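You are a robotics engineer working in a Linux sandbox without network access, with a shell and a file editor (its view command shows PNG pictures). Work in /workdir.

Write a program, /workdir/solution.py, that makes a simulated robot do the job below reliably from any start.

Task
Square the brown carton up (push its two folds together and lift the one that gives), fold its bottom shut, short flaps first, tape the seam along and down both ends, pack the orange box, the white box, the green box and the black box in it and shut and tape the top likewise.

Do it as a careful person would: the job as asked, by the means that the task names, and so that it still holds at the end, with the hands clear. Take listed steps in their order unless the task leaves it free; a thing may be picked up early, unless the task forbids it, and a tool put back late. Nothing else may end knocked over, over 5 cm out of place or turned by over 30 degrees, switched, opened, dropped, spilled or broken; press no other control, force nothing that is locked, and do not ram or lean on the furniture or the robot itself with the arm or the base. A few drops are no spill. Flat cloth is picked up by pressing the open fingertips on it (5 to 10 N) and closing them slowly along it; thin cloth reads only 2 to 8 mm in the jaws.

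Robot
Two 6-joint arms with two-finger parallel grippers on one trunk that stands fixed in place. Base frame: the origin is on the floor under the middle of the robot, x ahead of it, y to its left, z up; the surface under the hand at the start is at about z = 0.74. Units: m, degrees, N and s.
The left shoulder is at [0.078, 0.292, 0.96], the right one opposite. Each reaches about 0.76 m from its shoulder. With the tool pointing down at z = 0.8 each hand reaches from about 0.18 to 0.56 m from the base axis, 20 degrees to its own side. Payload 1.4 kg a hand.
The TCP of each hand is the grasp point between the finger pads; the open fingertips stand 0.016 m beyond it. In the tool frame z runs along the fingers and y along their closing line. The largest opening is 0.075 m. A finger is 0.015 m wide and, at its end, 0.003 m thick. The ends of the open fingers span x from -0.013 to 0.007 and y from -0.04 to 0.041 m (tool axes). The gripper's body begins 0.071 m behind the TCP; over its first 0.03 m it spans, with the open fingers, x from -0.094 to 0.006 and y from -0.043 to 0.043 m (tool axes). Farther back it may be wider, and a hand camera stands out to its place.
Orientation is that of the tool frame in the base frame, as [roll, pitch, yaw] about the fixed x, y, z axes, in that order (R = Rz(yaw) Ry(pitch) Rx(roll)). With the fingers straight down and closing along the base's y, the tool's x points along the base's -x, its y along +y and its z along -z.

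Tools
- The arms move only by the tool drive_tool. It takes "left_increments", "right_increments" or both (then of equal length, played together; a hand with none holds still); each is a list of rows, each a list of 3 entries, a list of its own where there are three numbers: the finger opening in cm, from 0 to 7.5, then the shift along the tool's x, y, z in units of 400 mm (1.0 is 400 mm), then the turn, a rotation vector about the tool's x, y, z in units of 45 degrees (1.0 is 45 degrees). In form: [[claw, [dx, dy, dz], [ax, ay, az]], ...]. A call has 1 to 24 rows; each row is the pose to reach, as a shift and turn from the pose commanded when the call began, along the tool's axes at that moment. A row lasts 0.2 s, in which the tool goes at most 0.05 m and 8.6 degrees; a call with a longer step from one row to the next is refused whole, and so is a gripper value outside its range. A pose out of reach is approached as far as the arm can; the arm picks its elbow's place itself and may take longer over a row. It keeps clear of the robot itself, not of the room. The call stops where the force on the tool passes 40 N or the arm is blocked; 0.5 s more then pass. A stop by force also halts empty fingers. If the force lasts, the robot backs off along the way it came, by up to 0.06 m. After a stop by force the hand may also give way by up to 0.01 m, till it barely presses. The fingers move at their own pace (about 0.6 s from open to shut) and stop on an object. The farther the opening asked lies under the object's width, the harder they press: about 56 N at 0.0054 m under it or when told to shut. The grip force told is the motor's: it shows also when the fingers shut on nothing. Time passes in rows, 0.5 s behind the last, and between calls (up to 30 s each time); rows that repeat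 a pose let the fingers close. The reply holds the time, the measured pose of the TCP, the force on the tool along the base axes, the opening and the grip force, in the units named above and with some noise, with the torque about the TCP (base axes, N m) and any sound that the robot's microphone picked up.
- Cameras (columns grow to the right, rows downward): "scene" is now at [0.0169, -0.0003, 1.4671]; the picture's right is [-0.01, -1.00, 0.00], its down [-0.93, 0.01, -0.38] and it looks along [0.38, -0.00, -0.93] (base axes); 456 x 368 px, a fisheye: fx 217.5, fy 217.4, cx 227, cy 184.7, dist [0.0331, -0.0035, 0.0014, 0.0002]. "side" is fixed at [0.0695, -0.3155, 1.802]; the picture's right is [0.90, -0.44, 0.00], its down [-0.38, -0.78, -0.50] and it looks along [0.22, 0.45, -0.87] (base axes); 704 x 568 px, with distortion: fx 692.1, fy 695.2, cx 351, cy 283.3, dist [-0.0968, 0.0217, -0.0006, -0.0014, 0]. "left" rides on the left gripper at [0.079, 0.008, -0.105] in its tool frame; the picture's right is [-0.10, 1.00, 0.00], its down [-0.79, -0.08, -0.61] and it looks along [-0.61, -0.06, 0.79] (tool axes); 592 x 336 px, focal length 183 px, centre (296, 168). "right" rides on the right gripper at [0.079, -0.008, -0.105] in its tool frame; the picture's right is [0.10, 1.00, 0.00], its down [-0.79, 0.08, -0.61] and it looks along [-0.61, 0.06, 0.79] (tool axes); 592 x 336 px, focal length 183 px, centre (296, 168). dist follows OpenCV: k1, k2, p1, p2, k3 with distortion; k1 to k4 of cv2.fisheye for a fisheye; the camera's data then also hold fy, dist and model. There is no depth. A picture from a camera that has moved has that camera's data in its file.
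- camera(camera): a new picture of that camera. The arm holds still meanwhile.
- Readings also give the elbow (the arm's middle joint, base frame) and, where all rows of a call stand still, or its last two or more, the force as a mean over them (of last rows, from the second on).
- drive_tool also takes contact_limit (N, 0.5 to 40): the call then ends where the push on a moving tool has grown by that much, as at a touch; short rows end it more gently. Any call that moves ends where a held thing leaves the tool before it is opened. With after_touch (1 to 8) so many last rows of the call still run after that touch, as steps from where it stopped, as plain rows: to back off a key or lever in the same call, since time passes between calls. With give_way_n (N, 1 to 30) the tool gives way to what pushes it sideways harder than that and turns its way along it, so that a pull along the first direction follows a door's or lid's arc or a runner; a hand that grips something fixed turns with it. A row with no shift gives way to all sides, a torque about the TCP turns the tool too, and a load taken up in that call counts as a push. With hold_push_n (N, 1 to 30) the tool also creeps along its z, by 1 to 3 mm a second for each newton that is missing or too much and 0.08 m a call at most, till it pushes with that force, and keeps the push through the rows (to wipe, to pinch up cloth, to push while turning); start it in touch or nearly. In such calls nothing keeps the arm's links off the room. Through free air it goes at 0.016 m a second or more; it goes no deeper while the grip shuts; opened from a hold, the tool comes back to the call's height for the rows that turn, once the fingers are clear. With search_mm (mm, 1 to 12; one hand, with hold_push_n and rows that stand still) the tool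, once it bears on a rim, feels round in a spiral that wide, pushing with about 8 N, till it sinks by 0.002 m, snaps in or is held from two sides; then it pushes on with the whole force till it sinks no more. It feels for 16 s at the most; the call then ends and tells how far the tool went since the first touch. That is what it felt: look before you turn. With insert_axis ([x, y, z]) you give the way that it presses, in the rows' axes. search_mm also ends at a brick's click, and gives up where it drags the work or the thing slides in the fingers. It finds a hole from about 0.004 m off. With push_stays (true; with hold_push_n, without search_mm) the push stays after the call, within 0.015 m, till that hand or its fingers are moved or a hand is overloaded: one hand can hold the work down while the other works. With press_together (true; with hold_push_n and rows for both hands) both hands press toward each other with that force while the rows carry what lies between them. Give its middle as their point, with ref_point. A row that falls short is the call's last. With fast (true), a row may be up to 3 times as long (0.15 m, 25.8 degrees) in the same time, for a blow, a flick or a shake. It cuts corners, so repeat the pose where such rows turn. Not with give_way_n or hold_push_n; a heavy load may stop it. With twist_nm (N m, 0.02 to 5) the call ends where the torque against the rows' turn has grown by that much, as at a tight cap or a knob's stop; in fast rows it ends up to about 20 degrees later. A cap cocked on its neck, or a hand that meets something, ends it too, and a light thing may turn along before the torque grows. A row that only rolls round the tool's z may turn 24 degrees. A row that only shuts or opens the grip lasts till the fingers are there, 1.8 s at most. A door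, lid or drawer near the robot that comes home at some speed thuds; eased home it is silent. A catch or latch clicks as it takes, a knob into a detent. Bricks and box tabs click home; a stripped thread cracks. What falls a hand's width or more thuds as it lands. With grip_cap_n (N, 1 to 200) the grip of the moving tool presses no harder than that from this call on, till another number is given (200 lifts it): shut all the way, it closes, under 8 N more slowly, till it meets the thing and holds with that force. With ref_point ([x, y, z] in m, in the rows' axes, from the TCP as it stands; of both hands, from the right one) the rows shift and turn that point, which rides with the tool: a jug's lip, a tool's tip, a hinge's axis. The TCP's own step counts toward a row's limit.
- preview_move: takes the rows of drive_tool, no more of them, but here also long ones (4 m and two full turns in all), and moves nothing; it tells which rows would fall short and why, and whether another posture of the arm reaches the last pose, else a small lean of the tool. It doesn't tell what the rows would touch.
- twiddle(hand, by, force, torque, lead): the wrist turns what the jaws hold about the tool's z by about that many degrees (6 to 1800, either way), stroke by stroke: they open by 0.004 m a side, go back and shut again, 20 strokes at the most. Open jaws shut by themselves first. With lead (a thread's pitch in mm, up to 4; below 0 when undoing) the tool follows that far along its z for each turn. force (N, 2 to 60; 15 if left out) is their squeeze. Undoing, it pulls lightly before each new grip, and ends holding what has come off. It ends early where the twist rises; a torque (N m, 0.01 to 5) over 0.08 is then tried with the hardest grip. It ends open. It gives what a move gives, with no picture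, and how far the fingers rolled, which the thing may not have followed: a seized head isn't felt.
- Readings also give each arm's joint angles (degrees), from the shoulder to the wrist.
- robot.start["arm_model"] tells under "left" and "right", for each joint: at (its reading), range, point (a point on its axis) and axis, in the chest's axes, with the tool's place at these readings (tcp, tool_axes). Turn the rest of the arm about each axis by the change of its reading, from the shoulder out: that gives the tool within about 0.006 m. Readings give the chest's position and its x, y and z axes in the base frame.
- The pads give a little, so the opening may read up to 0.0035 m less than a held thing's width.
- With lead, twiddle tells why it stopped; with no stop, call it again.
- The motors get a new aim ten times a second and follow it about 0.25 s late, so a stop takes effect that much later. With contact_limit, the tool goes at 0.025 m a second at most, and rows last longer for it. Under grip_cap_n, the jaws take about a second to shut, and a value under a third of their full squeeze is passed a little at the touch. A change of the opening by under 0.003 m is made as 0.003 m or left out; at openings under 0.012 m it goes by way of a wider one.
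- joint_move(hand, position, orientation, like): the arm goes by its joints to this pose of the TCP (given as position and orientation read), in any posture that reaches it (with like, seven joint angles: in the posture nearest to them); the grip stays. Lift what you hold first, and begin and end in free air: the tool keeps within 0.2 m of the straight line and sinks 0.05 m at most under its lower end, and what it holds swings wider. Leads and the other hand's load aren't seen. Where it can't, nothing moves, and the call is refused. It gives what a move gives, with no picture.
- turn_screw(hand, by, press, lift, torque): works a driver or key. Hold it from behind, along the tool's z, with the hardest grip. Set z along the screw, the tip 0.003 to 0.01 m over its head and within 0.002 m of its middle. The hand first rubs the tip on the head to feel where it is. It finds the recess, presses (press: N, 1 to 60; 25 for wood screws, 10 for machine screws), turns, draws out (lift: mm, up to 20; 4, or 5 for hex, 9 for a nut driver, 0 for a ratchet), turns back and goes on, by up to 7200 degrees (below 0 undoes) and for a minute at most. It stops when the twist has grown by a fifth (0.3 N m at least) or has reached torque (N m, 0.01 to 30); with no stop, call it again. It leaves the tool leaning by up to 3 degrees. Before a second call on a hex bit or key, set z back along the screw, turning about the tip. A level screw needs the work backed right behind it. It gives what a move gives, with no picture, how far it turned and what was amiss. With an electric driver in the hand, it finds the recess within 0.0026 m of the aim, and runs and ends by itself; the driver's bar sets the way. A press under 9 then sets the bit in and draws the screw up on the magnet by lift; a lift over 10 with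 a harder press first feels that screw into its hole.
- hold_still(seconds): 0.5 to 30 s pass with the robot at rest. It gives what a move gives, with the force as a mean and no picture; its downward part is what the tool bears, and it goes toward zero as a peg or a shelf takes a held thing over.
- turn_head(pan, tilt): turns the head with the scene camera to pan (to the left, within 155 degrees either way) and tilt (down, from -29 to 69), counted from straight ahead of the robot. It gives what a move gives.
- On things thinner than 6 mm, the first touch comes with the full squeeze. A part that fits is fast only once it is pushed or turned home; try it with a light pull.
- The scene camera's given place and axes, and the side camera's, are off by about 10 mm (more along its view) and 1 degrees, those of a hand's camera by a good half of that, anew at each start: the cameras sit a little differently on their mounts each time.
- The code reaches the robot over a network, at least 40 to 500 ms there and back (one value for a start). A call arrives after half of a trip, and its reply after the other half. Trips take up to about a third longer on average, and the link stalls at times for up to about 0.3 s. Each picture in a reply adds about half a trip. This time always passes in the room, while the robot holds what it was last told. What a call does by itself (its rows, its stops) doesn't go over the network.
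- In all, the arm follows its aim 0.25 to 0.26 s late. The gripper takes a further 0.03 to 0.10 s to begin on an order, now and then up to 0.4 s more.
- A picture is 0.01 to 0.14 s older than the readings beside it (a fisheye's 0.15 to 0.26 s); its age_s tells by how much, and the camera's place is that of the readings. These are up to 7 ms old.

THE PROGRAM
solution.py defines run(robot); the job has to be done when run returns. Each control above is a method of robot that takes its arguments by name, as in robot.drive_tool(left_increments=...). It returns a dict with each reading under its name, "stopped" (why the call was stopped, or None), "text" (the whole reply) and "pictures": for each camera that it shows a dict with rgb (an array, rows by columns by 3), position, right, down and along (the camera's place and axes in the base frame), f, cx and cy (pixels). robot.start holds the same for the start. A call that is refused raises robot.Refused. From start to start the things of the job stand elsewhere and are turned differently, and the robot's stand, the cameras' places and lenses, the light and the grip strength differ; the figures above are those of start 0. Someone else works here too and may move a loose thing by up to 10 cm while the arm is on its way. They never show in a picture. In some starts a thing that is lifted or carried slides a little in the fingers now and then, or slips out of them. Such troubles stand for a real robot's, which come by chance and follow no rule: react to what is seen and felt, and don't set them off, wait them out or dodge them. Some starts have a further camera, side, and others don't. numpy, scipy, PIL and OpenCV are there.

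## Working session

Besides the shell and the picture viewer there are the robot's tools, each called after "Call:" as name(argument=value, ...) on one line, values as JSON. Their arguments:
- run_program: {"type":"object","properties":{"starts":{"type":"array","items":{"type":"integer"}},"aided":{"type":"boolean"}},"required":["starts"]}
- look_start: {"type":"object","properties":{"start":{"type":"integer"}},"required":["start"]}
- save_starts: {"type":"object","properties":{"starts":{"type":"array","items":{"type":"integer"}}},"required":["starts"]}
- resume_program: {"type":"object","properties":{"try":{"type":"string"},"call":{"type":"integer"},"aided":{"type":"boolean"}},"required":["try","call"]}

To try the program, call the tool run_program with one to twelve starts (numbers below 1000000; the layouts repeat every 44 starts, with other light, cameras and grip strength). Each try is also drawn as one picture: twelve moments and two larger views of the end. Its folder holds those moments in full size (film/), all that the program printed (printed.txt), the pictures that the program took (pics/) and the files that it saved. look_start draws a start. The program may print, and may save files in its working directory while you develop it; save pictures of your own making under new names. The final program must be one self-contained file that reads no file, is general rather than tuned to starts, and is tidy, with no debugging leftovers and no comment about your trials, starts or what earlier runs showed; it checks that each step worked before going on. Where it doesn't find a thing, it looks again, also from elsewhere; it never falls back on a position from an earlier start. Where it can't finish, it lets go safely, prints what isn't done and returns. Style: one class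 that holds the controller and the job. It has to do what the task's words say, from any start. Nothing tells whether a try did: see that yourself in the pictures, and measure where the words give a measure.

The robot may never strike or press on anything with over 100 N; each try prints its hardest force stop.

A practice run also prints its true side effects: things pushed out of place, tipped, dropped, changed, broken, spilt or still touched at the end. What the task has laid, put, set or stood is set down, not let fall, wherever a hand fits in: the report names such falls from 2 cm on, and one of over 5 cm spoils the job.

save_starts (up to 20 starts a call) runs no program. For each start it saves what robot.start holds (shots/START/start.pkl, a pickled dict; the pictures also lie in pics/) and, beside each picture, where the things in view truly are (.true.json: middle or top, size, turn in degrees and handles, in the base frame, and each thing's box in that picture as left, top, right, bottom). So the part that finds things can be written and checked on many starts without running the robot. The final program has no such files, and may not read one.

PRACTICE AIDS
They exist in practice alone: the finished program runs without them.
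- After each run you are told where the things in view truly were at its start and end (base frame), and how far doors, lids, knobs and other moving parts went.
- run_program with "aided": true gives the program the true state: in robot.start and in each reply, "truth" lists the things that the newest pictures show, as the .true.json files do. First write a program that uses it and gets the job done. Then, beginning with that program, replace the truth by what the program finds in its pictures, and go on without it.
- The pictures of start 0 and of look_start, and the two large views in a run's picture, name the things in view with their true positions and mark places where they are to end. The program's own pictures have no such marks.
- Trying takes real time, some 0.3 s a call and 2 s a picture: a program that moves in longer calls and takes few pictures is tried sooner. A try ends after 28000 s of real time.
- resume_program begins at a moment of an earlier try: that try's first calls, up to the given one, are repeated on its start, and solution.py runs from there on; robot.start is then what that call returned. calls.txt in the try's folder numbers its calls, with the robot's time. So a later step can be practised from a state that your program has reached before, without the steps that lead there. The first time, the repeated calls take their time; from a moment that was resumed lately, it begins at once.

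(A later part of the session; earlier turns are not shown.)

```bash
cd /workdir && wc -l src/*.py dev/wrap.py dev/mock.py && cat src/a_geo.py
```

```text
   467 src/a_geo.py
   299 src/b_core.py
    81 src/c_calib.py
   347 src/d_makeup.py
   266 src/e_tape.py
   242 src/f_boxes.py
    52 src/g_job.py
     3 src/z_end.py
   104 dev/wrap.py
    19 dev/mock.py
  1880 total
"""Makes up a flat carton, tapes its bottom, packs four boxes and shuts and tapes its top.

Lengths are in metres and angles in degrees. A pose is a pair (position, rotation matrix) in the
base frame. A solid is the array of corners of a convex body.
"""
import contextlib
import functools
import itertools

import cv2
import numpy as np
from scipy.ndimage import gaussian_filter1d
from scipy.spatial.transform import Rotation

LEFT, RIGHT = HANDS = ('left', 'right')
SIDE, OTHER = {LEFT: 1, RIGHT: -1}, {LEFT: RIGHT, RIGHT: LEFT}
X, Y, Z = np.eye(3)
DOWN = np.diag([-1.0, 1.0, -1.0])
TABLE = 0.74

# The arms: joint ranges, link lengths, and how far each joint yields (degrees per N m).
RANGES = np.array([[-148, 173], [-88, 118], [2, 175], [-88, 88], [2, 178], [-118, 118]], float)
SHOULDER, UPPER_ARM, WRIST = 0.02, 0.264, 0.0741
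FOREARM = np.array([-0.06, 0, 0.245])
TOOL = np.array([0.044, 0, 0.1663])
YIELD = np.array([0.17, 0.17, 0.17, 5.05, 5.05, 5.05])
FLEX = 0.00025
TIP = np.array([-0.002, 0, 0.016])
OPEN = 7.5

# The carton's inside, the half heights of its walls, its flaps and its card; the boxes.
LENGTH, WIDTH, FLAP, CARD = 0.19, 0.13, 0.065, 0.004
HALF_FLAT = (LENGTH + WIDTH) / 2
HINGES = (0.0465, 0.042, 0.0465, 0.042)
ALL_UP, HALF_IN, SHORT_IN = (0, 0, 0, 0), (0, 58, 0, 58), (0, 95, 0, 95)
CREASED, SHUT = (52, 95, 52, 95), (90, 95, 90, 95)
FLAT = np.array([0.223, 0.328, 0.01])
BOX, BOX_ON_SIDE = np.array([0.072, 0.048, 0.034]), np.array([0.072, 0.034, 0.048])
BOXES = ('orange', 'white', 'green', 'black')
TOTE = np.array([0.19, 0.19, 0.042])

# The tape gun's frame has x from the handle to the nose and z up as it lies; it is drawn along toward -y.
ROLLER, ROLLER_RADIUS = np.array([0.1415, -0.0505, 0.003]), 0.012
SEAM = [(x, HINGES[0] + CARD / 2) for x in np.linspace(-0.085, 0.085, 18)]
ROLLER_WAY = (LENGTH / 2 + CARD + ROLLER_RADIUS, HINGES[0] + CARD / 2 + ROLLER_RADIUS)
GUN = np.array([0.307, 0.125, 0.058])
GUN_MIDDLE, GUN_WEIGHT = np.array([0.03, 0, 0]), 4.5

# For each colour: the range of log(r/g), of log(g/b) and of the brightest channel, and the mix of
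# channels that sets it off best from the bench.
MAT = np.array([93, 145, 184])
COLOURS = {
    'mat': ((-0.7, -0.28), (-0.45, -0.08), (110, 255), None),
    'brown': ((0.06, 0.36), (0.13, 0.55), (45, 255), (1, 0, -1)),
    'orange': ((0.36, 1.0), (0.15, 1.6), (60, 255), (1, 0, -1)),
    'green': ((-2.5, -0.25), (0.1, 1.2), (30, 255), (0, 1, -1)),
    'white': ((-0.12, 0.1), (-0.1, 0.1), (190, 255), (1, 0, 0)),
    'black': ((-0.2, 0.1), (-0.2, 0.1), (0, 100), (0, 0, -1)),
    'grey': ((-0.1, 0.04), (-0.08, 0.05), (115, 200), None),
    'blue': ((-2.0, -0.3), (-2.5, -0.7), (70, 255), None),
    'red': ((0.4, 3.0), (-0.3, 0.2), (70, 255), (1, -0.5, -0.5)),
}


class Failure(RuntimeError):
    """A step of the job that could not be done."""


class Stopped(Failure):
    """A move that the robot ended early."""


def vec(*values):
    return np.array(values, float)


def unit(v):
    return v / np.linalg.norm(v)


def rot(axis, degrees):
    x, y, z = axis
    cross = np.array([[0, -z, y], [z, 0, -x], [-y, x, 0]])
    angle = np.radians(degrees)
    return np.eye(3) + np.sin(angle) * cross + (1 - np.cos(angle)) * cross @ cross


def turned(rotation_vector):
    return Rotation.from_rotvec(rotation_vector, degrees=True).as_matrix()


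def turn_between(start, end):
    """The rotation vector from one orientation to another, in the axes of the first."""
    return Rotation.from_matrix(start.T @ end).as_rotvec(degrees=True)


def bearing(v):
    return np.degrees(np.arctan2(v[1], v[0]))


def wrap(angle, period):
    return (angle + period / 2) % period - period / 2


def facing(hand, lean=0, tilt=0, yaw=0, roll=0):
    """Fingers down, rolled, leant with the tips inward, tilted with the tips ahead, then yawed."""
    side = SIDE[hand]
    return rot(Z, yaw) @ rot(Y, -tilt) @ rot(X, -side * lean) @ rot(Z, side * roll) @ DOWN


def tip_at(point, axes):
    """The pose that has the fingertips at a point."""
    return point - axes @ TIP, axes


def tip_on(point, axes, normal=Z):
    """The same for shut fingers whose corner is to touch a surface there."""
    return tip_at(point + np.abs(normal @ axes) @ (0.0075, 0.003, 0) * normal, axes)


def arm_base(hand):
    return vec(0.06, 0.3 * SIDE[hand], 0.96)


def links(hand, q):
    """The shoulder, elbow, two wrist points and TCP at some joint angles, and the tool's axes."""
    side = SIDE[hand]
    steps = ((rot(Z, -side * q[0]), SHOULDER * X), (rot(Y, q[1]), UPPER_ARM * Z), (rot(Y, q[2]), FOREARM),
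             (rot(Y, q[3]), WRIST * Z), (rot(X, side * (90 - q[4])) @ rot(Z, -side * q[5]), TOOL))
    points, axes = [arm_base(hand)], np.eye(3)
    for joint, link in steps:
        axes = axes @ joint
        points.append(points[-1] + axes @ link)
    return points[1:], axes


def forward(hand, q):
    points, axes = links(hand, q)
    return points[-1], axes


def inverse(hand, position, axes):
    """The joint angles for a pose, and the reach (in mm) that the arm has left there."""
    side = SIDE[hand]
    wrist = position - axes @ TOOL - arm_base(hand)
    heading = bearing(wrist)
    local = rot(Z, -heading) @ axes
    pitch = (np.arctan2(local[0, 2], local[2, 2]) + 0.4 * np.pi) % (2 * np.pi) - 0.4 * np.pi
    out = np.hypot(*wrist[:2]) - SHOULDER - WRIST * np.sin(pitch)
    up = wrist[2] - WRIST * np.cos(pitch)
    forearm, span = np.linalg.norm(FOREARM), np.hypot(out, up)
    bend = np.arccos(np.clip((span ** 2 - UPPER_ARM ** 2 - forearm ** 2) / (2 * UPPER_ARM * forearm), -1, 1))
    shoulder = np.arctan2(out, up) - np.arctan2(forearm * np.sin(bend), UPPER_ARM + forearm * np.cos(bend))
    elbow = bend + np.arctan2(-FOREARM[0], FOREARM[2])
    q = np.degrees([0, shoulder, elbow, pitch - shoulder - elbow,
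                    np.pi / 2 + side * np.arcsin(np.clip(local[1, 2], -1, 1)),
                    -side * np.arctan2(local[1, 0], local[1, 1])])
    q[0] = -side * heading
    return q, (UPPER_ARM + forearm - span) * 1000


def arm_with_errors(hand, q, errors):
    """The tool's pose on an arm whose joints' zeros (six errors), place (three) and plumb (two) are off."""
    position, axes = forward(hand, q + errors[:6])
    plumb = rot(X, errors[9]) @ rot(Y, errors[10])
    return arm_base(hand) + plumb @ (position - arm_base(hand)) + errors[6:9], plumb @ axes


def block(low, high):
    return np.array(list(itertools.product(*zip(low, high))), float)


def placed(solid, position, axes):
    return solid @ axes.T + position


def hand_solids(opening):
    """Fingers, body, wrist and camera in the tool frame, at an opening in metres."""
    finger = vec((0.006, 0, 0.016), (-0.009, 0, 0.016), (0.006, 0.003, 0.016), (-0.009, 0.003, 0.016),
                 (0.006, 0, -0.065), (0.006, 0.024, -0.055), (-0.094, 0, -0.047), (-0.094, 0, -0.065),
                 (-0.094, 0.012, -0.055), (-0.05, 0.036, -0.06), (-0.02, 0.036, -0.06)) + opening / 2 * Y
    return [finger, finger * (1, -1, 1), block((-0.094, -0.05, -0.09), (0.006, 0.05, -0.064)),
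            block((-0.078, -0.034, -0.2), (-0.01, 0.034, -0.09)), block((0.06, -0.025, -0.127), (0.098, 0.025, -0.089))]


@functools.lru_cache
def hand_points(opening):
    """Points all over the hand, in the tool frame."""
    return np.array([a + (b - a) * share for solid in hand_solids(opening)
                     for a, b in itertools.combinations(solid, 2) for share in np.linspace(0, 1, 7)])


def clearance(pose, opening, obstacles):
    """How near a hand comes to the table or to obstacles, each a cuboid's (x, y, yaw, underside) and size."""
    points = placed(hand_points(opening), *pose[:2])
    gaps = [np.abs((points - (x, y, base + size[2] / 2)) @ rot(Z, yaw)) - size / 2 for (x, y, yaw, base), size in obstacles]
    return min([points[:, 2].min() - TABLE] + [gap.max(1).min() for gap in gaps])


def carton_solids(centre, axes, fold=90, upper=ALL_UP, lower=ALL_UP):
    """The carton's four walls, each followed by its flaps toward +z and -z, folded in by the given angles.

    In the carton's frame x runs along the long walls and z along the tube. The walls face -y, +x, +y and -x.
    """
    across = rot(Z, fold) @ X
    corner = -(LENGTH * X + WIDTH * across) / 2
    solids = []
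    for i, along in enumerate((X, across, -X, -across)):
        span, out = (LENGTH, WIDTH)[i % 2], np.cross(along, Z)
        wall = block((-CARD / 2, 0, -HINGES[i]), (span + CARD / 2, CARD, HINGES[i]))
        flap = block((CARD / 2, -CARD / 2, 0), (span - CARD / 2, CARD / 2, FLAP + i % 2 * CARD / 2))
        solids.append(placed(wall, corner, np.c_[along, out, Z]))
        for end, angle in ((1, upper[i]), (-1, lower[i])):
            flap_axes = rot(along, -end * angle) @ np.c_[along, out, end * Z]
            solids.append(placed(flap, corner + out * CARD / 2 + end * HINGES[i] * Z, flap_axes))
        corner = corner + span * along
    return [placed(solid, centre, axes) for solid in solids]


def lying(x, y, yaw, skew=0, fold=2):
    """The solids of the carton on its side, with its bottom toward the robot; flat unless a fold is given."""
    fold += skew * np.sin(np.radians(fold))
    centre = vec(x, y, TABLE + CARD + WIDTH / 2 * np.sin(np.radians(fold)))
    return carton_solids(centre, rot(Z, yaw) @ np.c_[-Y, Z, -X], fold)


def on_flaps(x, y, yaw, skew=0, upper=ALL_UP):
    """The solids of the carton standing on its open flaps, out of square by a skew."""
    return carton_solids(vec(x, y, TABLE + HINGES[0] + FLAP), rot(Z, yaw), 90 + skew, upper)


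def upright(x, y, yaw, skew=0, upper=ALL_UP):
    """The solids of the carton standing on its shut bottom."""
    return carton_solids(vec(x, y, TABLE + HINGES[0] + CARD / 4), rot(Z, yaw), 90 + skew, upper, SHUT)


def on_end(x, y, yaw, skew=0, upper=ALL_UP):
    """The solids of the carton standing on a short wall, with its open top toward the robot."""
    return carton_solids(vec(x, y, TABLE + LENGTH / 2 + CARD), rot(Z, yaw) @ rot(Y, -90), 90 + skew, upper, SHUT)


def frame_of(solids, yaw):
    """The (centre, axes) of a carton with some solids."""
    return np.mean(solids[::3], axis=(0, 1)), rot(Z, yaw)


def bounds(solids):
    """The obstacle that takes up the same room as a carton with some solids."""
    yaw = bearing(solids[0][4] - solids[0][0])
    corners = np.concatenate(solids) @ rot(Z, yaw)
    middle = rot(Z, yaw) @ (corners.min(0) + corners.max(0)) / 2
    return (*middle[:2], yaw, corners[:, 2].min()), np.ptp(corners, axis=0)


def rims(x, y, yaw, size):
    """The obstacles that the four walls of an open case make."""
    return [((*(vec(x, y, 0) + rot(Z, yaw + turn) @ X * (size[0] - 0.006) / 2)[:2], yaw + turn, TABLE), vec(0.006, *size[1:]))
            for turn in (0, 90, 180, 270)]


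def box_solids(x, y, yaw, base=TABLE, size=BOX):
    """A box's top face and the whole box."""
    return [placed(block(size * (-0.5, -0.5, low), size * (0.5, 0.5, 1)), vec(x, y, base), rot(Z, yaw)) for low in (1, 0)]


def gun_solids(position, axes):
    """The red parts of the tape gun: its handle and the hub of its roll."""
    hub = np.array([vec(0.035, 0.008, 0.025) + rot(Z, angle) @ (0.0365 * X) for angle in range(0, 360, 24)])
    return [placed(solid, position, axes) for solid in (block((-0.152, -0.027, -0.015), (-0.024, -0.007, 0.014)), hub)]


def gun_lying(x, y, yaw):
    return gun_solids(vec(x, y, TABLE + GUN[2] / 2), rot(Z, yaw))


def gun_overturned(x, y, yaw):
    """The red parts that show when the gun lies on its roll, with the handle where gun_lying has it."""
    hub = np.array([vec(0.055, -0.042, 0.02) + rot(Z, angle) @ (0.0365 * X) for angle in range(204, 340, 22)])
    return [placed(solid, vec(x, y, TABLE + GUN[2] / 2), rot(Z, yaw))
            for solid in (block((-0.132, -0.027, -0.022), (-0.036, -0.007, 0.004)), hub)]


def project(view, points):
    """Where points of the base frame lie in a picture."""
    local = (points - view['position']) @ view['axes']
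    if view.get('model') == 'fisheye':
        radius = np.hypot(local[..., 0], local[..., 1]) + 1e-9
        angle = np.arctan2(radius, local[..., 2])
        scale = angle * np.polyval([*view['dist'][::-1], 1], angle ** 2) / radius
    else:
        scale = 1 / np.maximum(local[..., 2], 0.004)
    return local[..., :2] * scale[..., None] * (view['f'], view.get('fy', view['f'])) + (view['cx'], view['cy'])


def sample(image, pixels):
    pixels = pixels.astype(np.float32)
    return cv2.remap(image, pixels[..., 0], pixels[..., 1], cv2.INTER_LINEAR)


def is_colour(rgb, colour):
    logs = np.log(rgb + (40.0 if colour == 'black' else 3.0))
    values = (logs[..., 0] - logs[..., 1], logs[..., 1] - logs[..., 2], rgb.max(-1))
    return np.all([(low <= value) & (value <= high) for value, (low, high) in zip(values, COLOURS[colour])], axis=0)


def balanced(rgb):
    """A picture with its exposure and colour cast taken out by the look of the bench mat, if that is in it."""
    mat = rgb[is_colour(rgb, 'mat')]
    gain = MAT / np.median(mat, axis=0) if len(mat) > 1500 else 1
    return np.where(rgb.min(-1, keepdims=True) > 236, 255, np.minimum(rgb * gain, 255)).astype(np.float32)


def shadow(view, solids):
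    """The mask of the pixels that solids cover."""
    mask = np.zeros(view['rgb'].shape[:2], np.uint8)
    for solid in solids:
        if ((solid - view['position']) @ view['axes'][:, 2]).max() > 0.01:
            hull = cv2.convexHull(np.rint(project(view, solid) * 16).astype(np.int32))
            cv2.fillConvexPoly(mask, hull, 255, shift=4)
    return mask


def outline(view, solids, spacing=4):
    """Points on the unhidden silhouette of solids, as weights on their corners, and the outward normals."""
    corners = np.concatenate(solids)
    weights, tangents, first = [], [], 0
    for solid in solids:
        pixels = project(view, solid).astype(np.float32)
        hull = cv2.convexHull(pixels, returnPoints=False).ravel()
        for i, j in zip(hull, np.roll(hull, -1)):
            count = int(min(np.linalg.norm(pixels[j] - pixels[i]) / spacing, 40))
            for share in (np.arange(count) + 1) / (count + 1):
                weights.append(np.zeros(len(corners)))
                weights[-1][[first + i, first + j]] = 1 - share, share
                tangents.append(solid[j] - solid[i])
        first += len(solid)
    weights, tangents = np.reshape(weights, (-1, len(corners))), np.reshape(tangents, (-1, 3))
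    pixels = project(view, weights @ corners)
    normals = (project(view, weights @ corners + 0.01 * tangents) - pixels)[:, ::-1] * (1, -1)
    normals /= np.linalg.norm(normals, axis=1, keepdims=True)
    if not len(pixels):
        return weights, normals
    probes = pixels[:, None] + normals[:, None] * vec(-3, 2, 4)[:, None]
    keep = (sample(shadow(view, solids), probes)[:, 1:] < 128).all(1) & sample(view['clear'], probes).all(1)
    return weights[keep], normals[keep]


def find_edges(view, pixels, normals, colour, reach):
    """How far along each normal a region of some colour ends; NaN where it doesn't within reach."""
    steps = np.arange(-reach - 4, reach + 4.1, 0.5)
    probes = pixels[:, None] + normals[:, None] * steps[:, None]
    strips = sample(view['rgb'], probes)
    fall = -gaussian_filter1d(strips @ COLOURS[colour][3], 1.6, axis=1, order=1)
    inside = is_colour(strips, colour)
    clear = sample(view['clear'], probes) > 0
    ends = (np.roll(inside, 4, 1) | np.roll(inside, 7, 1)) & ~np.roll(inside, -7, 1) & np.roll(clear, -4, 1)
    peaks = (fall >= np.roll(fall, 1, 1)) & (fall >= np.roll(fall, -1, 1)) & (fall > 2.5) & (np.abs(steps) <= reach)
    score = fall * (ends & peaks) / (1 + (steps / reach) ** 2)
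    rows, best = np.arange(len(pixels)), score.argmax(1)
    before, at, after = (fall[rows, best + k] for k in (-1, 0, 1))
    offsets = steps[best] + 0.25 * (after - before) / np.maximum(2 * at - before - after, 1e-6)
    return np.where(score[rows, best] > 0, offsets, np.nan)


def fit_outline(build, start, spread, colour, reaches, extra=lambda x: ()):
    """Fits the parameters of build(x) -> (solids, views) so that the silhouettes lie on the pictures' edges.

    Spread is how far each parameter may be off its start; extra(x) gives further, weighted residuals.
    Returns the parameters and, for each view, its number of silhouette points and of those on an edge.
    """
    start, spread = np.asarray(start, float), np.asarray(spread, float)
    change = np.zeros(len(start))
    for reach in reaches:
        solids, views = build(start + change * spread)
        marks, counts = [], []
        for view in views:
            weights, normals = outline(view, solids)
            pixels = project(view, weights @ np.concatenate(solids))
            offsets = find_edges(view, pixels, normals, colour, reach) if len(pixels) else np.zeros(0)
            found = ~np.isnan(offsets)
            marks.append((weights[found], normals[found], (pixels + normals * offsets[:, None])[found]))
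            counts.append((len(offsets), np.sum(np.abs(offsets[found]) < 1.2)))

        def misses(change):
            x = start + change * spread
            solids, views = build(x)
            corners = np.concatenate(solids)
            return np.concatenate([np.sum((project(view, weights @ corners) - edges) * normals, axis=1)
                                   for view, (weights, normals, edges) in zip(views, marks)] + [extra(x)])

        miss = misses(change)
        slopes = np.array([(misses(change + 0.01 * e) - miss) / 0.01 for e in np.eye(len(start))]).T
        step, edge_count = np.zeros(len(start)), sum(len(mark[0]) for mark in marks)
        for tolerance in np.geomspace(reach, max(0.5, reach / 8), 5):
            trust = 0.5 / (1 + ((miss + slopes @ step) / tolerance) ** 2)
            trust[edge_count:] = 1
            step = -np.linalg.solve(slopes.T * trust @ slopes + np.eye(len(start)), slopes.T * trust @ miss + change)
        change += step
    return start + change * spread, np.array(counts)


def level_grid(x, y, height, half, cell):
    steps = np.arange(-half, half + 1) * cell
    return np.dstack([*np.meshgrid(x + steps, y + steps, indexing='ij'), np.full((len(steps),) * 2, height)])


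def search(view, shape, colour, guess, reach, yaws, cell=0.003, core=slice(None)):
    """The (x, y, yaw) near a guess at which the solids shape(x, y, yaw) best match a colour, and a score up to 1.

    The core solids should have the colour, and nothing should have it just outside all the solids.
    """
    corners = np.concatenate(shape(*guess[:2], 0))
    half, play = int(np.linalg.norm(np.ptp(corners, axis=0)) / 1.5 / cell) + 8, int(reach / cell)
    places = level_grid(*guess[:2], np.concatenate(shape(*guess[:2], 0)[core])[:, 2].mean(), half + play, cell)
    pixels = project(view, places)
    votes = np.where(is_colour(sample(view['rgb'], pixels), colour), 1, -1) * (sample(view['clear'], pixels) > 0)
    found = []
    for yaw in yaws:
        solids = shape(*guess[:2], yaw)
        inside, whole = (sample(shadow(view, part), pixels[play:-play, play:-play]) // 128
                         for part in (solids[core], solids))
        rim = cv2.dilate(whole, np.ones((7, 7))) - whole
        pattern = inside / max(inside.sum(), 1) - rim / max(rim.sum(), 1)
        scores = cv2.matchTemplate(votes.astype(np.float32), pattern.astype(np.float32) / 2, cv2.TM_CCORR)
        row, column = np.unravel_index(scores.argmax(), scores.shape)
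        found.append((scores.max(), *places[row + half, column + half, :2], yaw))
    score, *pose = max(found)
    return vec(*pose), score


def locate(view, shape, colour, guess, reach, turn, core=slice(None)):
    """A coarse search within some reach and turn of a guess, and then a fine one."""
    guess = search(view, shape, colour, guess, reach, guess[2] + np.arange(-turn, turn + 1, 10), 0.004, core)[0]
    return search(view, shape, colour, guess, 0.015, guess[2] + np.arange(-14, 15, 2), 0.0015, core)


def fit_box(view, colour, guess, reach, turn, size=BOX):
    """The (x, y, yaw) of a box within some reach and turn of a guess, and a score.

    The print is filtered out first. The white box stands out by its top only, and the black one is
    also tried in a brightened picture, which parts it from its shadow.
    """
    shape, core = functools.partial(box_solids, base=guess[3], size=size), slice(1 if colour == 'white' else 2)
    plain = cv2.morphologyEx(view['rgb'], cv2.MORPH_CLOSE if colour == 'white' else cv2.MORPH_OPEN,
                             np.ones((7, 7) if view['camera'] in HANDS else (3, 3)))
    views = [dict(view, rgb=plain * gain) for gain in ((1, 1.25, 1.5) if colour == 'black' else (1,))]
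    rough, score, view = max(((*locate(view, shape, colour, guess, reach, turn, core), view) for view in views),
                             key=lambda found: found[1])
    return fit_outline(lambda x: (shape(*x)[core], [view]), rough, (0.01, 0.01, 20), colour, (3, 2, 2, 1.5))[0], score


def fit_carton(view, shape, guess, reach, turn):
    """The (x, y, yaw, skew) near a guess of the carton whose solids are shape(x, y, yaw, skew), and a score up to 1."""
    rough, cover = search(view, shape, 'brown', guess, reach, guess[2] + np.arange(-turn, turn + 1, 3))
    place, [(points, matched)] = fit_outline(lambda x: (shape(*x), [view]), (*rough, 0), (0.02, 0.02, 5, 4), 'brown',
                                             (7, 5, 3, 2))
    return place, matched / max(points, 20) * (cover > 0.5)


def tape_cover(view, carton, spots):
    """The share of some (x, z) in the seam's plane at which the carton is more orange than to either side."""
    points = np.array([[(x, y, z) for y in (-0.044, -0.01, 0.01, 0.044)] for x, z in spots])
    rgb = sample(cv2.blur(view['rgb'], (3, 3)), project(view, placed(points, *carton)))
    tint = np.log((rgb[..., 0] + 3) / (rgb[..., 2] + 3))
    return np.mean(tint[:, 1:3].min(1) > np.maximum(tint[:, ::3].max(1), 0.3) + 0.13)
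```

```bash
cd /workdir && cat src/b_core.py
```

```text
class CartonPacker:
    """The controller and the job."""

    HEAD_TILT = 65
    PARKED = vec(-65, -10, 105, 70, 90, 0)
    REST_POSTURE = vec(0, 20, 100, 60, 90, 0)
    FINGER_ENDS = vec((0.004, -0.04, 0.015), (0.004, 0.04, 0.015))

    def __init__(self, robot):
        self.robot = robot
        self.reading = robot.start
        self.arm_errors = {hand: np.zeros(11) for hand in HANDS}
        self.mount_errors = {camera: np.zeros(6) for camera in (*HANDS, 'scene')}
        self.command = {hand: self.read_pose(hand) for hand in HANDS}
        self.aim = dict(self.command)
        self.claw = {hand: OPEN for hand in HANDS}
        self.burden = {hand: None for hand in HANDS}
        self.heard = ''
        self.boxes, self.dropped, self.row, self.fixtures = {}, set(), [], []
        self.flat = self.spot = self.shape = self.solids = self.skew = self.floor = self.far_end = None
        self.gun_shape = self.gun_place = self.gun_home = self.gun_hold = self.steer = self.taped = None

    # ---- Readings and motion. Poses are true ones: the arms' errors are taken out on the way. ----

    def read_pose(self, hand):
        return (np.array(self.reading[hand + '_position'], float),
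                Rotation.from_euler('xyz', self.reading[hand + '_orientation'], degrees=True).as_matrix())

    def read_joints(self, hand):
        return inverse(hand, *self.read_pose(hand))[0]

    def true_pose(self, hand, q):
        return arm_with_errors(hand, q, self.arm_errors[hand])

    def pose(self, hand):
        return self.true_pose(hand, self.read_joints(hand))

    def tip(self, hand):
        position, axes = self.pose(hand)
        return position + axes @ TIP

    def force(self, hand):
        return np.array(self.reading.get(hand + '_mean force', self.reading[hand + '_contact_force']), float)

    def opening(self, hand):
        return self.reading[hand + '_grip_width']

    def joints_for(self, hand, pose):
        """The joint readings at a pose, and the margin to the end of the arm's reach (negative beyond it)."""
        errors = self.arm_errors[hand]
        plumb = rot(X, errors[9]) @ rot(Y, errors[10])
        q, reach = inverse(hand, (pose[0] - errors[6:9] - arm_base(hand)) @ plumb + arm_base(hand), plumb.T @ pose[1])
        q = q - errors[:6]
        return q, min(reach / 2 - 1, *(q - RANGES[:, 0]), *(RANGES[:, 1] - q))

    def margin(self, hand, pose):
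        return self.joints_for(hand, pose)[1]

    def reaching(self, hand, pose_for, axes, margin=6, most=48):
        """The pose_for(axes) whose axes are tilted away from the arm's base as little as its reach allows."""
        pivot = np.cross(unit((pose_for(axes)[0] - arm_base(hand)) * (1, 1, 0)), Z)
        poses = []
        for tilt in range(0, most + 1, 2):
            poses.append(pose_for(rot(pivot, tilt) @ axes))
            if self.margin(hand, poses[-1]) >= margin:
                break
        return max(poses, key=lambda pose: self.margin(hand, pose))

    def yielding(self, hand, q, force, point):
        """How far the joints yield while the tool exerts a force at one of its points."""
        def place(q):
            return placed(point, *self.true_pose(hand, q))
        return YIELD * [(place(q + 0.01 * e) - place(q)) @ force / np.radians(0.01) for e in np.eye(6)]

    def pushing(self, hand, pose, force, point=TIP):
        """The aim that leaves the soft arm at a pose while it exerts a force."""
        q = self.joints_for(hand, (pose[0] + FLEX * force, pose[1]))[0]
        return self.true_pose(hand, q + self.yielding(hand, q, force, point))

    def poke(self, hand, point, axes, force=0 * Z, place=tip_at):
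        """The aim for shut fingers that press with their tips at a point."""
        return (*self.reaching(hand, lambda axes: self.pushing(hand, place(point, axes), force), axes), 0)

    def joint_aim(self, hand, pose):
        """The joint angles to command for a pose, with the sag under what the hand carries made up for."""
        q = self.joints_for(hand, pose)[0]
        return q if self.burden[hand] is None else q + self.yielding(hand, q, *self.burden[hand])

    def move(self, left=(), right=(), step=0.04, hold=0, **options):
        """Leads the hands together through poses, each with an optional finger opening in cm as third entry.

        A row covers at most step metres; hold repeats the last row.
        """
        ways = {hand: way if isinstance(way, list) else [way] for hand, way in zip(HANDS, (left, right)) if way}
        rows = {hand: [] for hand in ways}
        for i in range(max(map(len, ways.values()))):
            goals = {hand: way[min(i, len(way) - 1)] for hand, way in ways.items()}
            turns = {hand: turn_between(self.aim[hand][1], goals[hand][1]) for hand in ways}
            count = int(max(max(np.linalg.norm(goals[hand][0] - self.aim[hand][0]) / step,
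                                np.linalg.norm(turns[hand]) / 7.5) for hand in ways) - 1e-3) + 1
            for hand, (position, axes, *claw) in goals.items():
                start, start_axes = self.aim[hand]
                self.claw[hand] = claw[0] if claw else self.claw[hand]
                for share in np.arange(1, count + 1) / count:
                    pose = start + (position - start) * share, start_axes @ turned(turns[hand] * share)
                    rows[hand].append((self.joint_aim(hand, pose), self.claw[hand]))
                self.aim[hand] = position, axes
        self.play({hand: rows[hand] + rows[hand][-1:] * hold for hand in rows}, **options)

    def follow(self, stages, **options):
        """Moves through stages, each of which holds a pose for every hand that takes part."""
        self.move(**{hand: [stage[hand] for stage in stages] for hand in stages[0]}, **options)

    def swing(self, left=None, right=None, hold=0):
        """Takes the hands through free air to poses, with the joints turning evenly and no dip on the way."""
        rows = {}
        for hand, goal in zip(HANDS, (left, right)):
            if goal:
                start, end = inverse(hand, *self.command[hand])[0], self.joint_aim(hand, goal)
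                floor = min(self.underside(hand, start), self.underside(hand, end))
                self.aim[hand], self.claw[hand] = goal[:2], goal[2] if len(goal) > 2 else self.claw[hand]
                rows[hand] = []
                for share in [*(0.5 - 0.5 * np.cos(np.linspace(0, np.pi, 8)[1:]))] + [1] * hold:
                    q = start + (end - start) * share
                    while self.underside(hand, q) < floor - 0.003:
                        q[1] -= 0.5
                    rows[hand].append((q, self.claw[hand]))
        self.play(rows)

    def underside(self, hand, q):
        return placed(np.concatenate(hand_solids(0.075)), *self.true_pose(hand, q))[:, 2].min()

    def play(self, rows, **options):
        """Drives rows of (joint readings, finger opening), with rows put in between where a step is too long."""
        here = {hand: inverse(hand, *self.command[hand])[0] for hand in rows}
        poses = {hand: [] for hand in rows}
        for row in zip(*rows.values()):
            goals = {hand: np.clip(q, RANGES[:, 0] + 1, RANGES[:, 1] - 1) for hand, (q, _) in zip(rows, row)}
            for count in itertools.count(1):
                parts = {hand: [forward(hand, q) for q in np.linspace(here[hand], goals[hand], count + 1)]
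                         for hand in rows}
                if all(np.linalg.norm(b[0] - a[0]) < 0.048 and np.linalg.norm(turn_between(a[1], b[1])) < 8.4
                       and np.abs(goals[hand] - here[hand]).max() < 11 * count
                       for hand, part in parts.items() for a, b in zip(part, part[1:])):
                    break
            for hand, (_, claw) in zip(rows, row):
                poses[hand] += [(*pose, claw) for pose in parts[hand][1:]]
            here = goals
        for first in range(0, max(map(len, poses.values())), 24):
            increments = {}
            for hand in rows:
                origin, axes = self.command[hand]
                increments[hand + '_increments'] = [
                    [float(claw), list((position - origin) @ axes / 0.4), list(turn_between(axes, goal) / 45)]
                    for position, goal, claw in poses[hand][first:first + 24]]
                self.command[hand] = poses[hand][first:first + 24][-1][:2]
            self.reading = self.robot.drive_tool(**increments, **options)
            self.heard += str(self.reading.get('heard', ''))
            trouble = self.reading['stopped'] or next((key for key in self.reading if 'out of reach' in key), None)
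            if trouble:
                self.command.update({hand: self.read_pose(hand) for hand in rows})
                self.aim.update({hand: self.pose(hand) for hand in rows})
                raise Stopped(trouble)

    def settle(self, left=None, right=None, tolerance=0.0012, tries=3):
        """Brings the hands to poses in free air, making up for what the joints' friction leaves short."""
        goals = {hand: goal for hand, goal in zip(HANDS, (left, right)) if goal}
        self.move(hold=1, **goals)
        for _ in range(tries):
            rows = {}
            for hand, goal in goals.items():
                if np.linalg.norm(self.pose(hand)[0] - goal[0]) > tolerance:
                    short = self.joints_for(hand, goal)[0] - self.read_joints(hand)
                    rows[hand] = [(inverse(hand, *self.command[hand])[0] + 0.8 * short, self.claw[hand])] * 2
            if rows:
                self.play(rows)

    def shifted(self, hand, offset, *claw):
        return (self.aim[hand][0] + offset, self.aim[hand][1], *claw)

    def lower(self, hand, depth, force=4, step=0.003):
        """Lowers a hand step by step until something bears it; tells if that happened within a depth."""
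        self.move(hold=2, **{hand: self.shifted(hand, -step * Z)})
        free = self.force(hand)[2]
        for _ in range(round(depth / step) - 1):
            self.move(hold=2, **{hand: self.shifted(hand, -step * Z)})
            if self.force(hand)[2] > free + force:
                return True
        return False

    def bear_down(self, hand, aim_for, force):
        """Finds the rise at which aim_for(rise) has a hand press down with some force."""
        rise = 0
        for _ in range(4):
            self.move(hold=2, **{hand: aim_for(rise)})
            excess = self.force(hand)[2] - force
            if abs(excess) < 3:
                break
            rise += excess / 3500
        return rise

    def grip(self, hand, claw, rows=4, **options):
        self.move(**{hand: self.shifted(hand, 0 * Z, claw)}, hold=rows - 1, **options)

    def wait(self, seconds):
        self.reading = self.robot.hold_still(seconds=seconds)

    def park(self, *hands):
        """Swings hands out to the sides, where they hide nothing from the head."""
        self.swing(**{hand: self.true_pose(hand, self.PARKED) for hand in hands})

    def back_off(self, *hands):
        """Draws hands out of whatever they are at, up and a little apart, in short moves that may each be stopped."""
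        for rise in (0, 0.03, 0.04, 0.05, 0.13):
            for hand in hands:
                position, axes = self.pose(hand)
                position = position + np.clip(1 - position[2], 0, rise) * Z + 0.15 * rise * SIDE[hand] * Y
                position -= 0.02 * axes[:, 2] * (rise == 0)
                pose = self.reaching(hand, lambda axes: tip_at(position + self.pose(hand)[1] @ TIP, axes), axes, 3, 16)
                self.aim[hand] = pose
                with contextlib.suppress(Stopped):
                    self.play({hand: [(np.clip(self.joint_aim(hand, pose), *(RANGES.T + [[3], [-3]])), self.claw[hand])]})

    # ---- Pictures ----

    def robot_solids(self, camera):
        """The parts of the robot that can hide something from a camera."""
        solids = [block((0.1, y, 0.86), (0.16, y + 0.1, 0.9)) for y in np.arange(-0.4, 0.35, 0.1)]
        for hand in HANDS:
            parts = [placed(solid, *self.pose(hand)) for solid in hand_solids(self.opening(hand))]
            joints = [block(point - size, point + size)
                      for point, size in zip(links(hand, self.read_joints(hand))[0], (0.038, 0.038, 0.046, 0.04))]
            solids += parts[:3] if hand == camera else parts + [np.r_[a, b] for a, b in zip(joints, joints[1:])]
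        return solids

    def corrected(self, view, arm_errors, mount_errors):
        """A view with its camera moved from where it was reported to where the errors put it."""
        position, axes = view['reported']
        if view['camera'] in HANDS:
            read, read_axes = forward(view['camera'], view['joints'])
            true, true_axes = arm_with_errors(view['camera'], view['joints'], arm_errors)
            position, axes = true + true_axes @ read_axes.T @ (position - read), true_axes @ read_axes.T @ axes
        return dict(view, position=position + axes @ mount_errors[:3], axes=axes @ turned(mount_errors[3:]))

    def look(self, camera):
        """A new picture, with its camera's true pose and the mask of what the robot doesn't hide."""
        view = dict(self.robot.camera(camera=camera)['pictures'][camera], camera=camera)
        axes = Rotation.from_matrix(np.c_[view['right'], view['down'], view['along']]).as_matrix()
        view.update(rgb=balanced(view['rgb']), reported=(np.array(view['position'], float), axes),
                    joints=self.read_joints(camera) if camera in HANDS else None)
        view = self.corrected(view, self.arm_errors.get(camera), self.mount_errors[camera])
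        view['clear'] = 255 - cv2.dilate(shadow(view, self.robot_solids(camera)), np.ones((9, 9), np.uint8))
        return view

    def viewpoints(self):
        """Pictures of the bench from one place after another, for as long as more are asked for."""
        yield self.look('scene')
        for pan in (-20, 20):
            self.robot.turn_head(pan=pan, tilt=58)
            view = self.look('scene')
            self.robot.turn_head(pan=0, tilt=self.HEAD_TILT)
            yield view
        for hand in HANDS:
            if self.burden[hand] is None:
                self.swing(hold=2, **{hand: (vec(0.32, 0.2 * SIDE[hand], 1.01), facing(hand, 0, 16, -25 * SIDE[hand]), OPEN)})
                view = self.look(hand)
                self.park(hand)
                yield view

    def seek(self, name, find):
        """What find(view) makes of the first picture in which it finds its thing."""
        for view in self.viewpoints():
            if (found := find(view)) is not None:
                return found
        raise Failure(f'the {name} was not found')

    def seek_carton(self, name, shapes, *searches):
        """The (x, y, yaw) of the carton, which has one of some shapes; a search is a (guess, reach, turn)."""
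        def find(view):
            for where in searches:
                fits = [(*fit_carton(view, shape, *where), shape) for shape in shapes]
                place, score, shape = max(fits, key=lambda fit: fit[1])
                if score > 0.55:
                    return place, shape
            return None
        place, self.shape = self.seek(name, find)
        self.solids, self.skew = self.shape(*place), place[3]
        return place[:3]

    def confirm_carton(self):
        """Looks, with the hands about to touch it, whether the carton is still where it was found."""
        view, centre = self.look('scene'), np.concatenate(self.solids).mean(0)

        def moved(x):
            return [placed(solid - centre, centre + (*x[:2], 0), rot(Z, x[2])) for solid in self.solids], [view]
        shift, [(points, matched)] = fit_outline(moved, np.zeros(3), (0.01, 0.01, 4), 'brown', (8, 4, 2))
        if matched < 0.4 * points or np.any(np.abs(shift) > (0.007, 0.007, 5)):
            raise Failure('the carton is not where it was')
```

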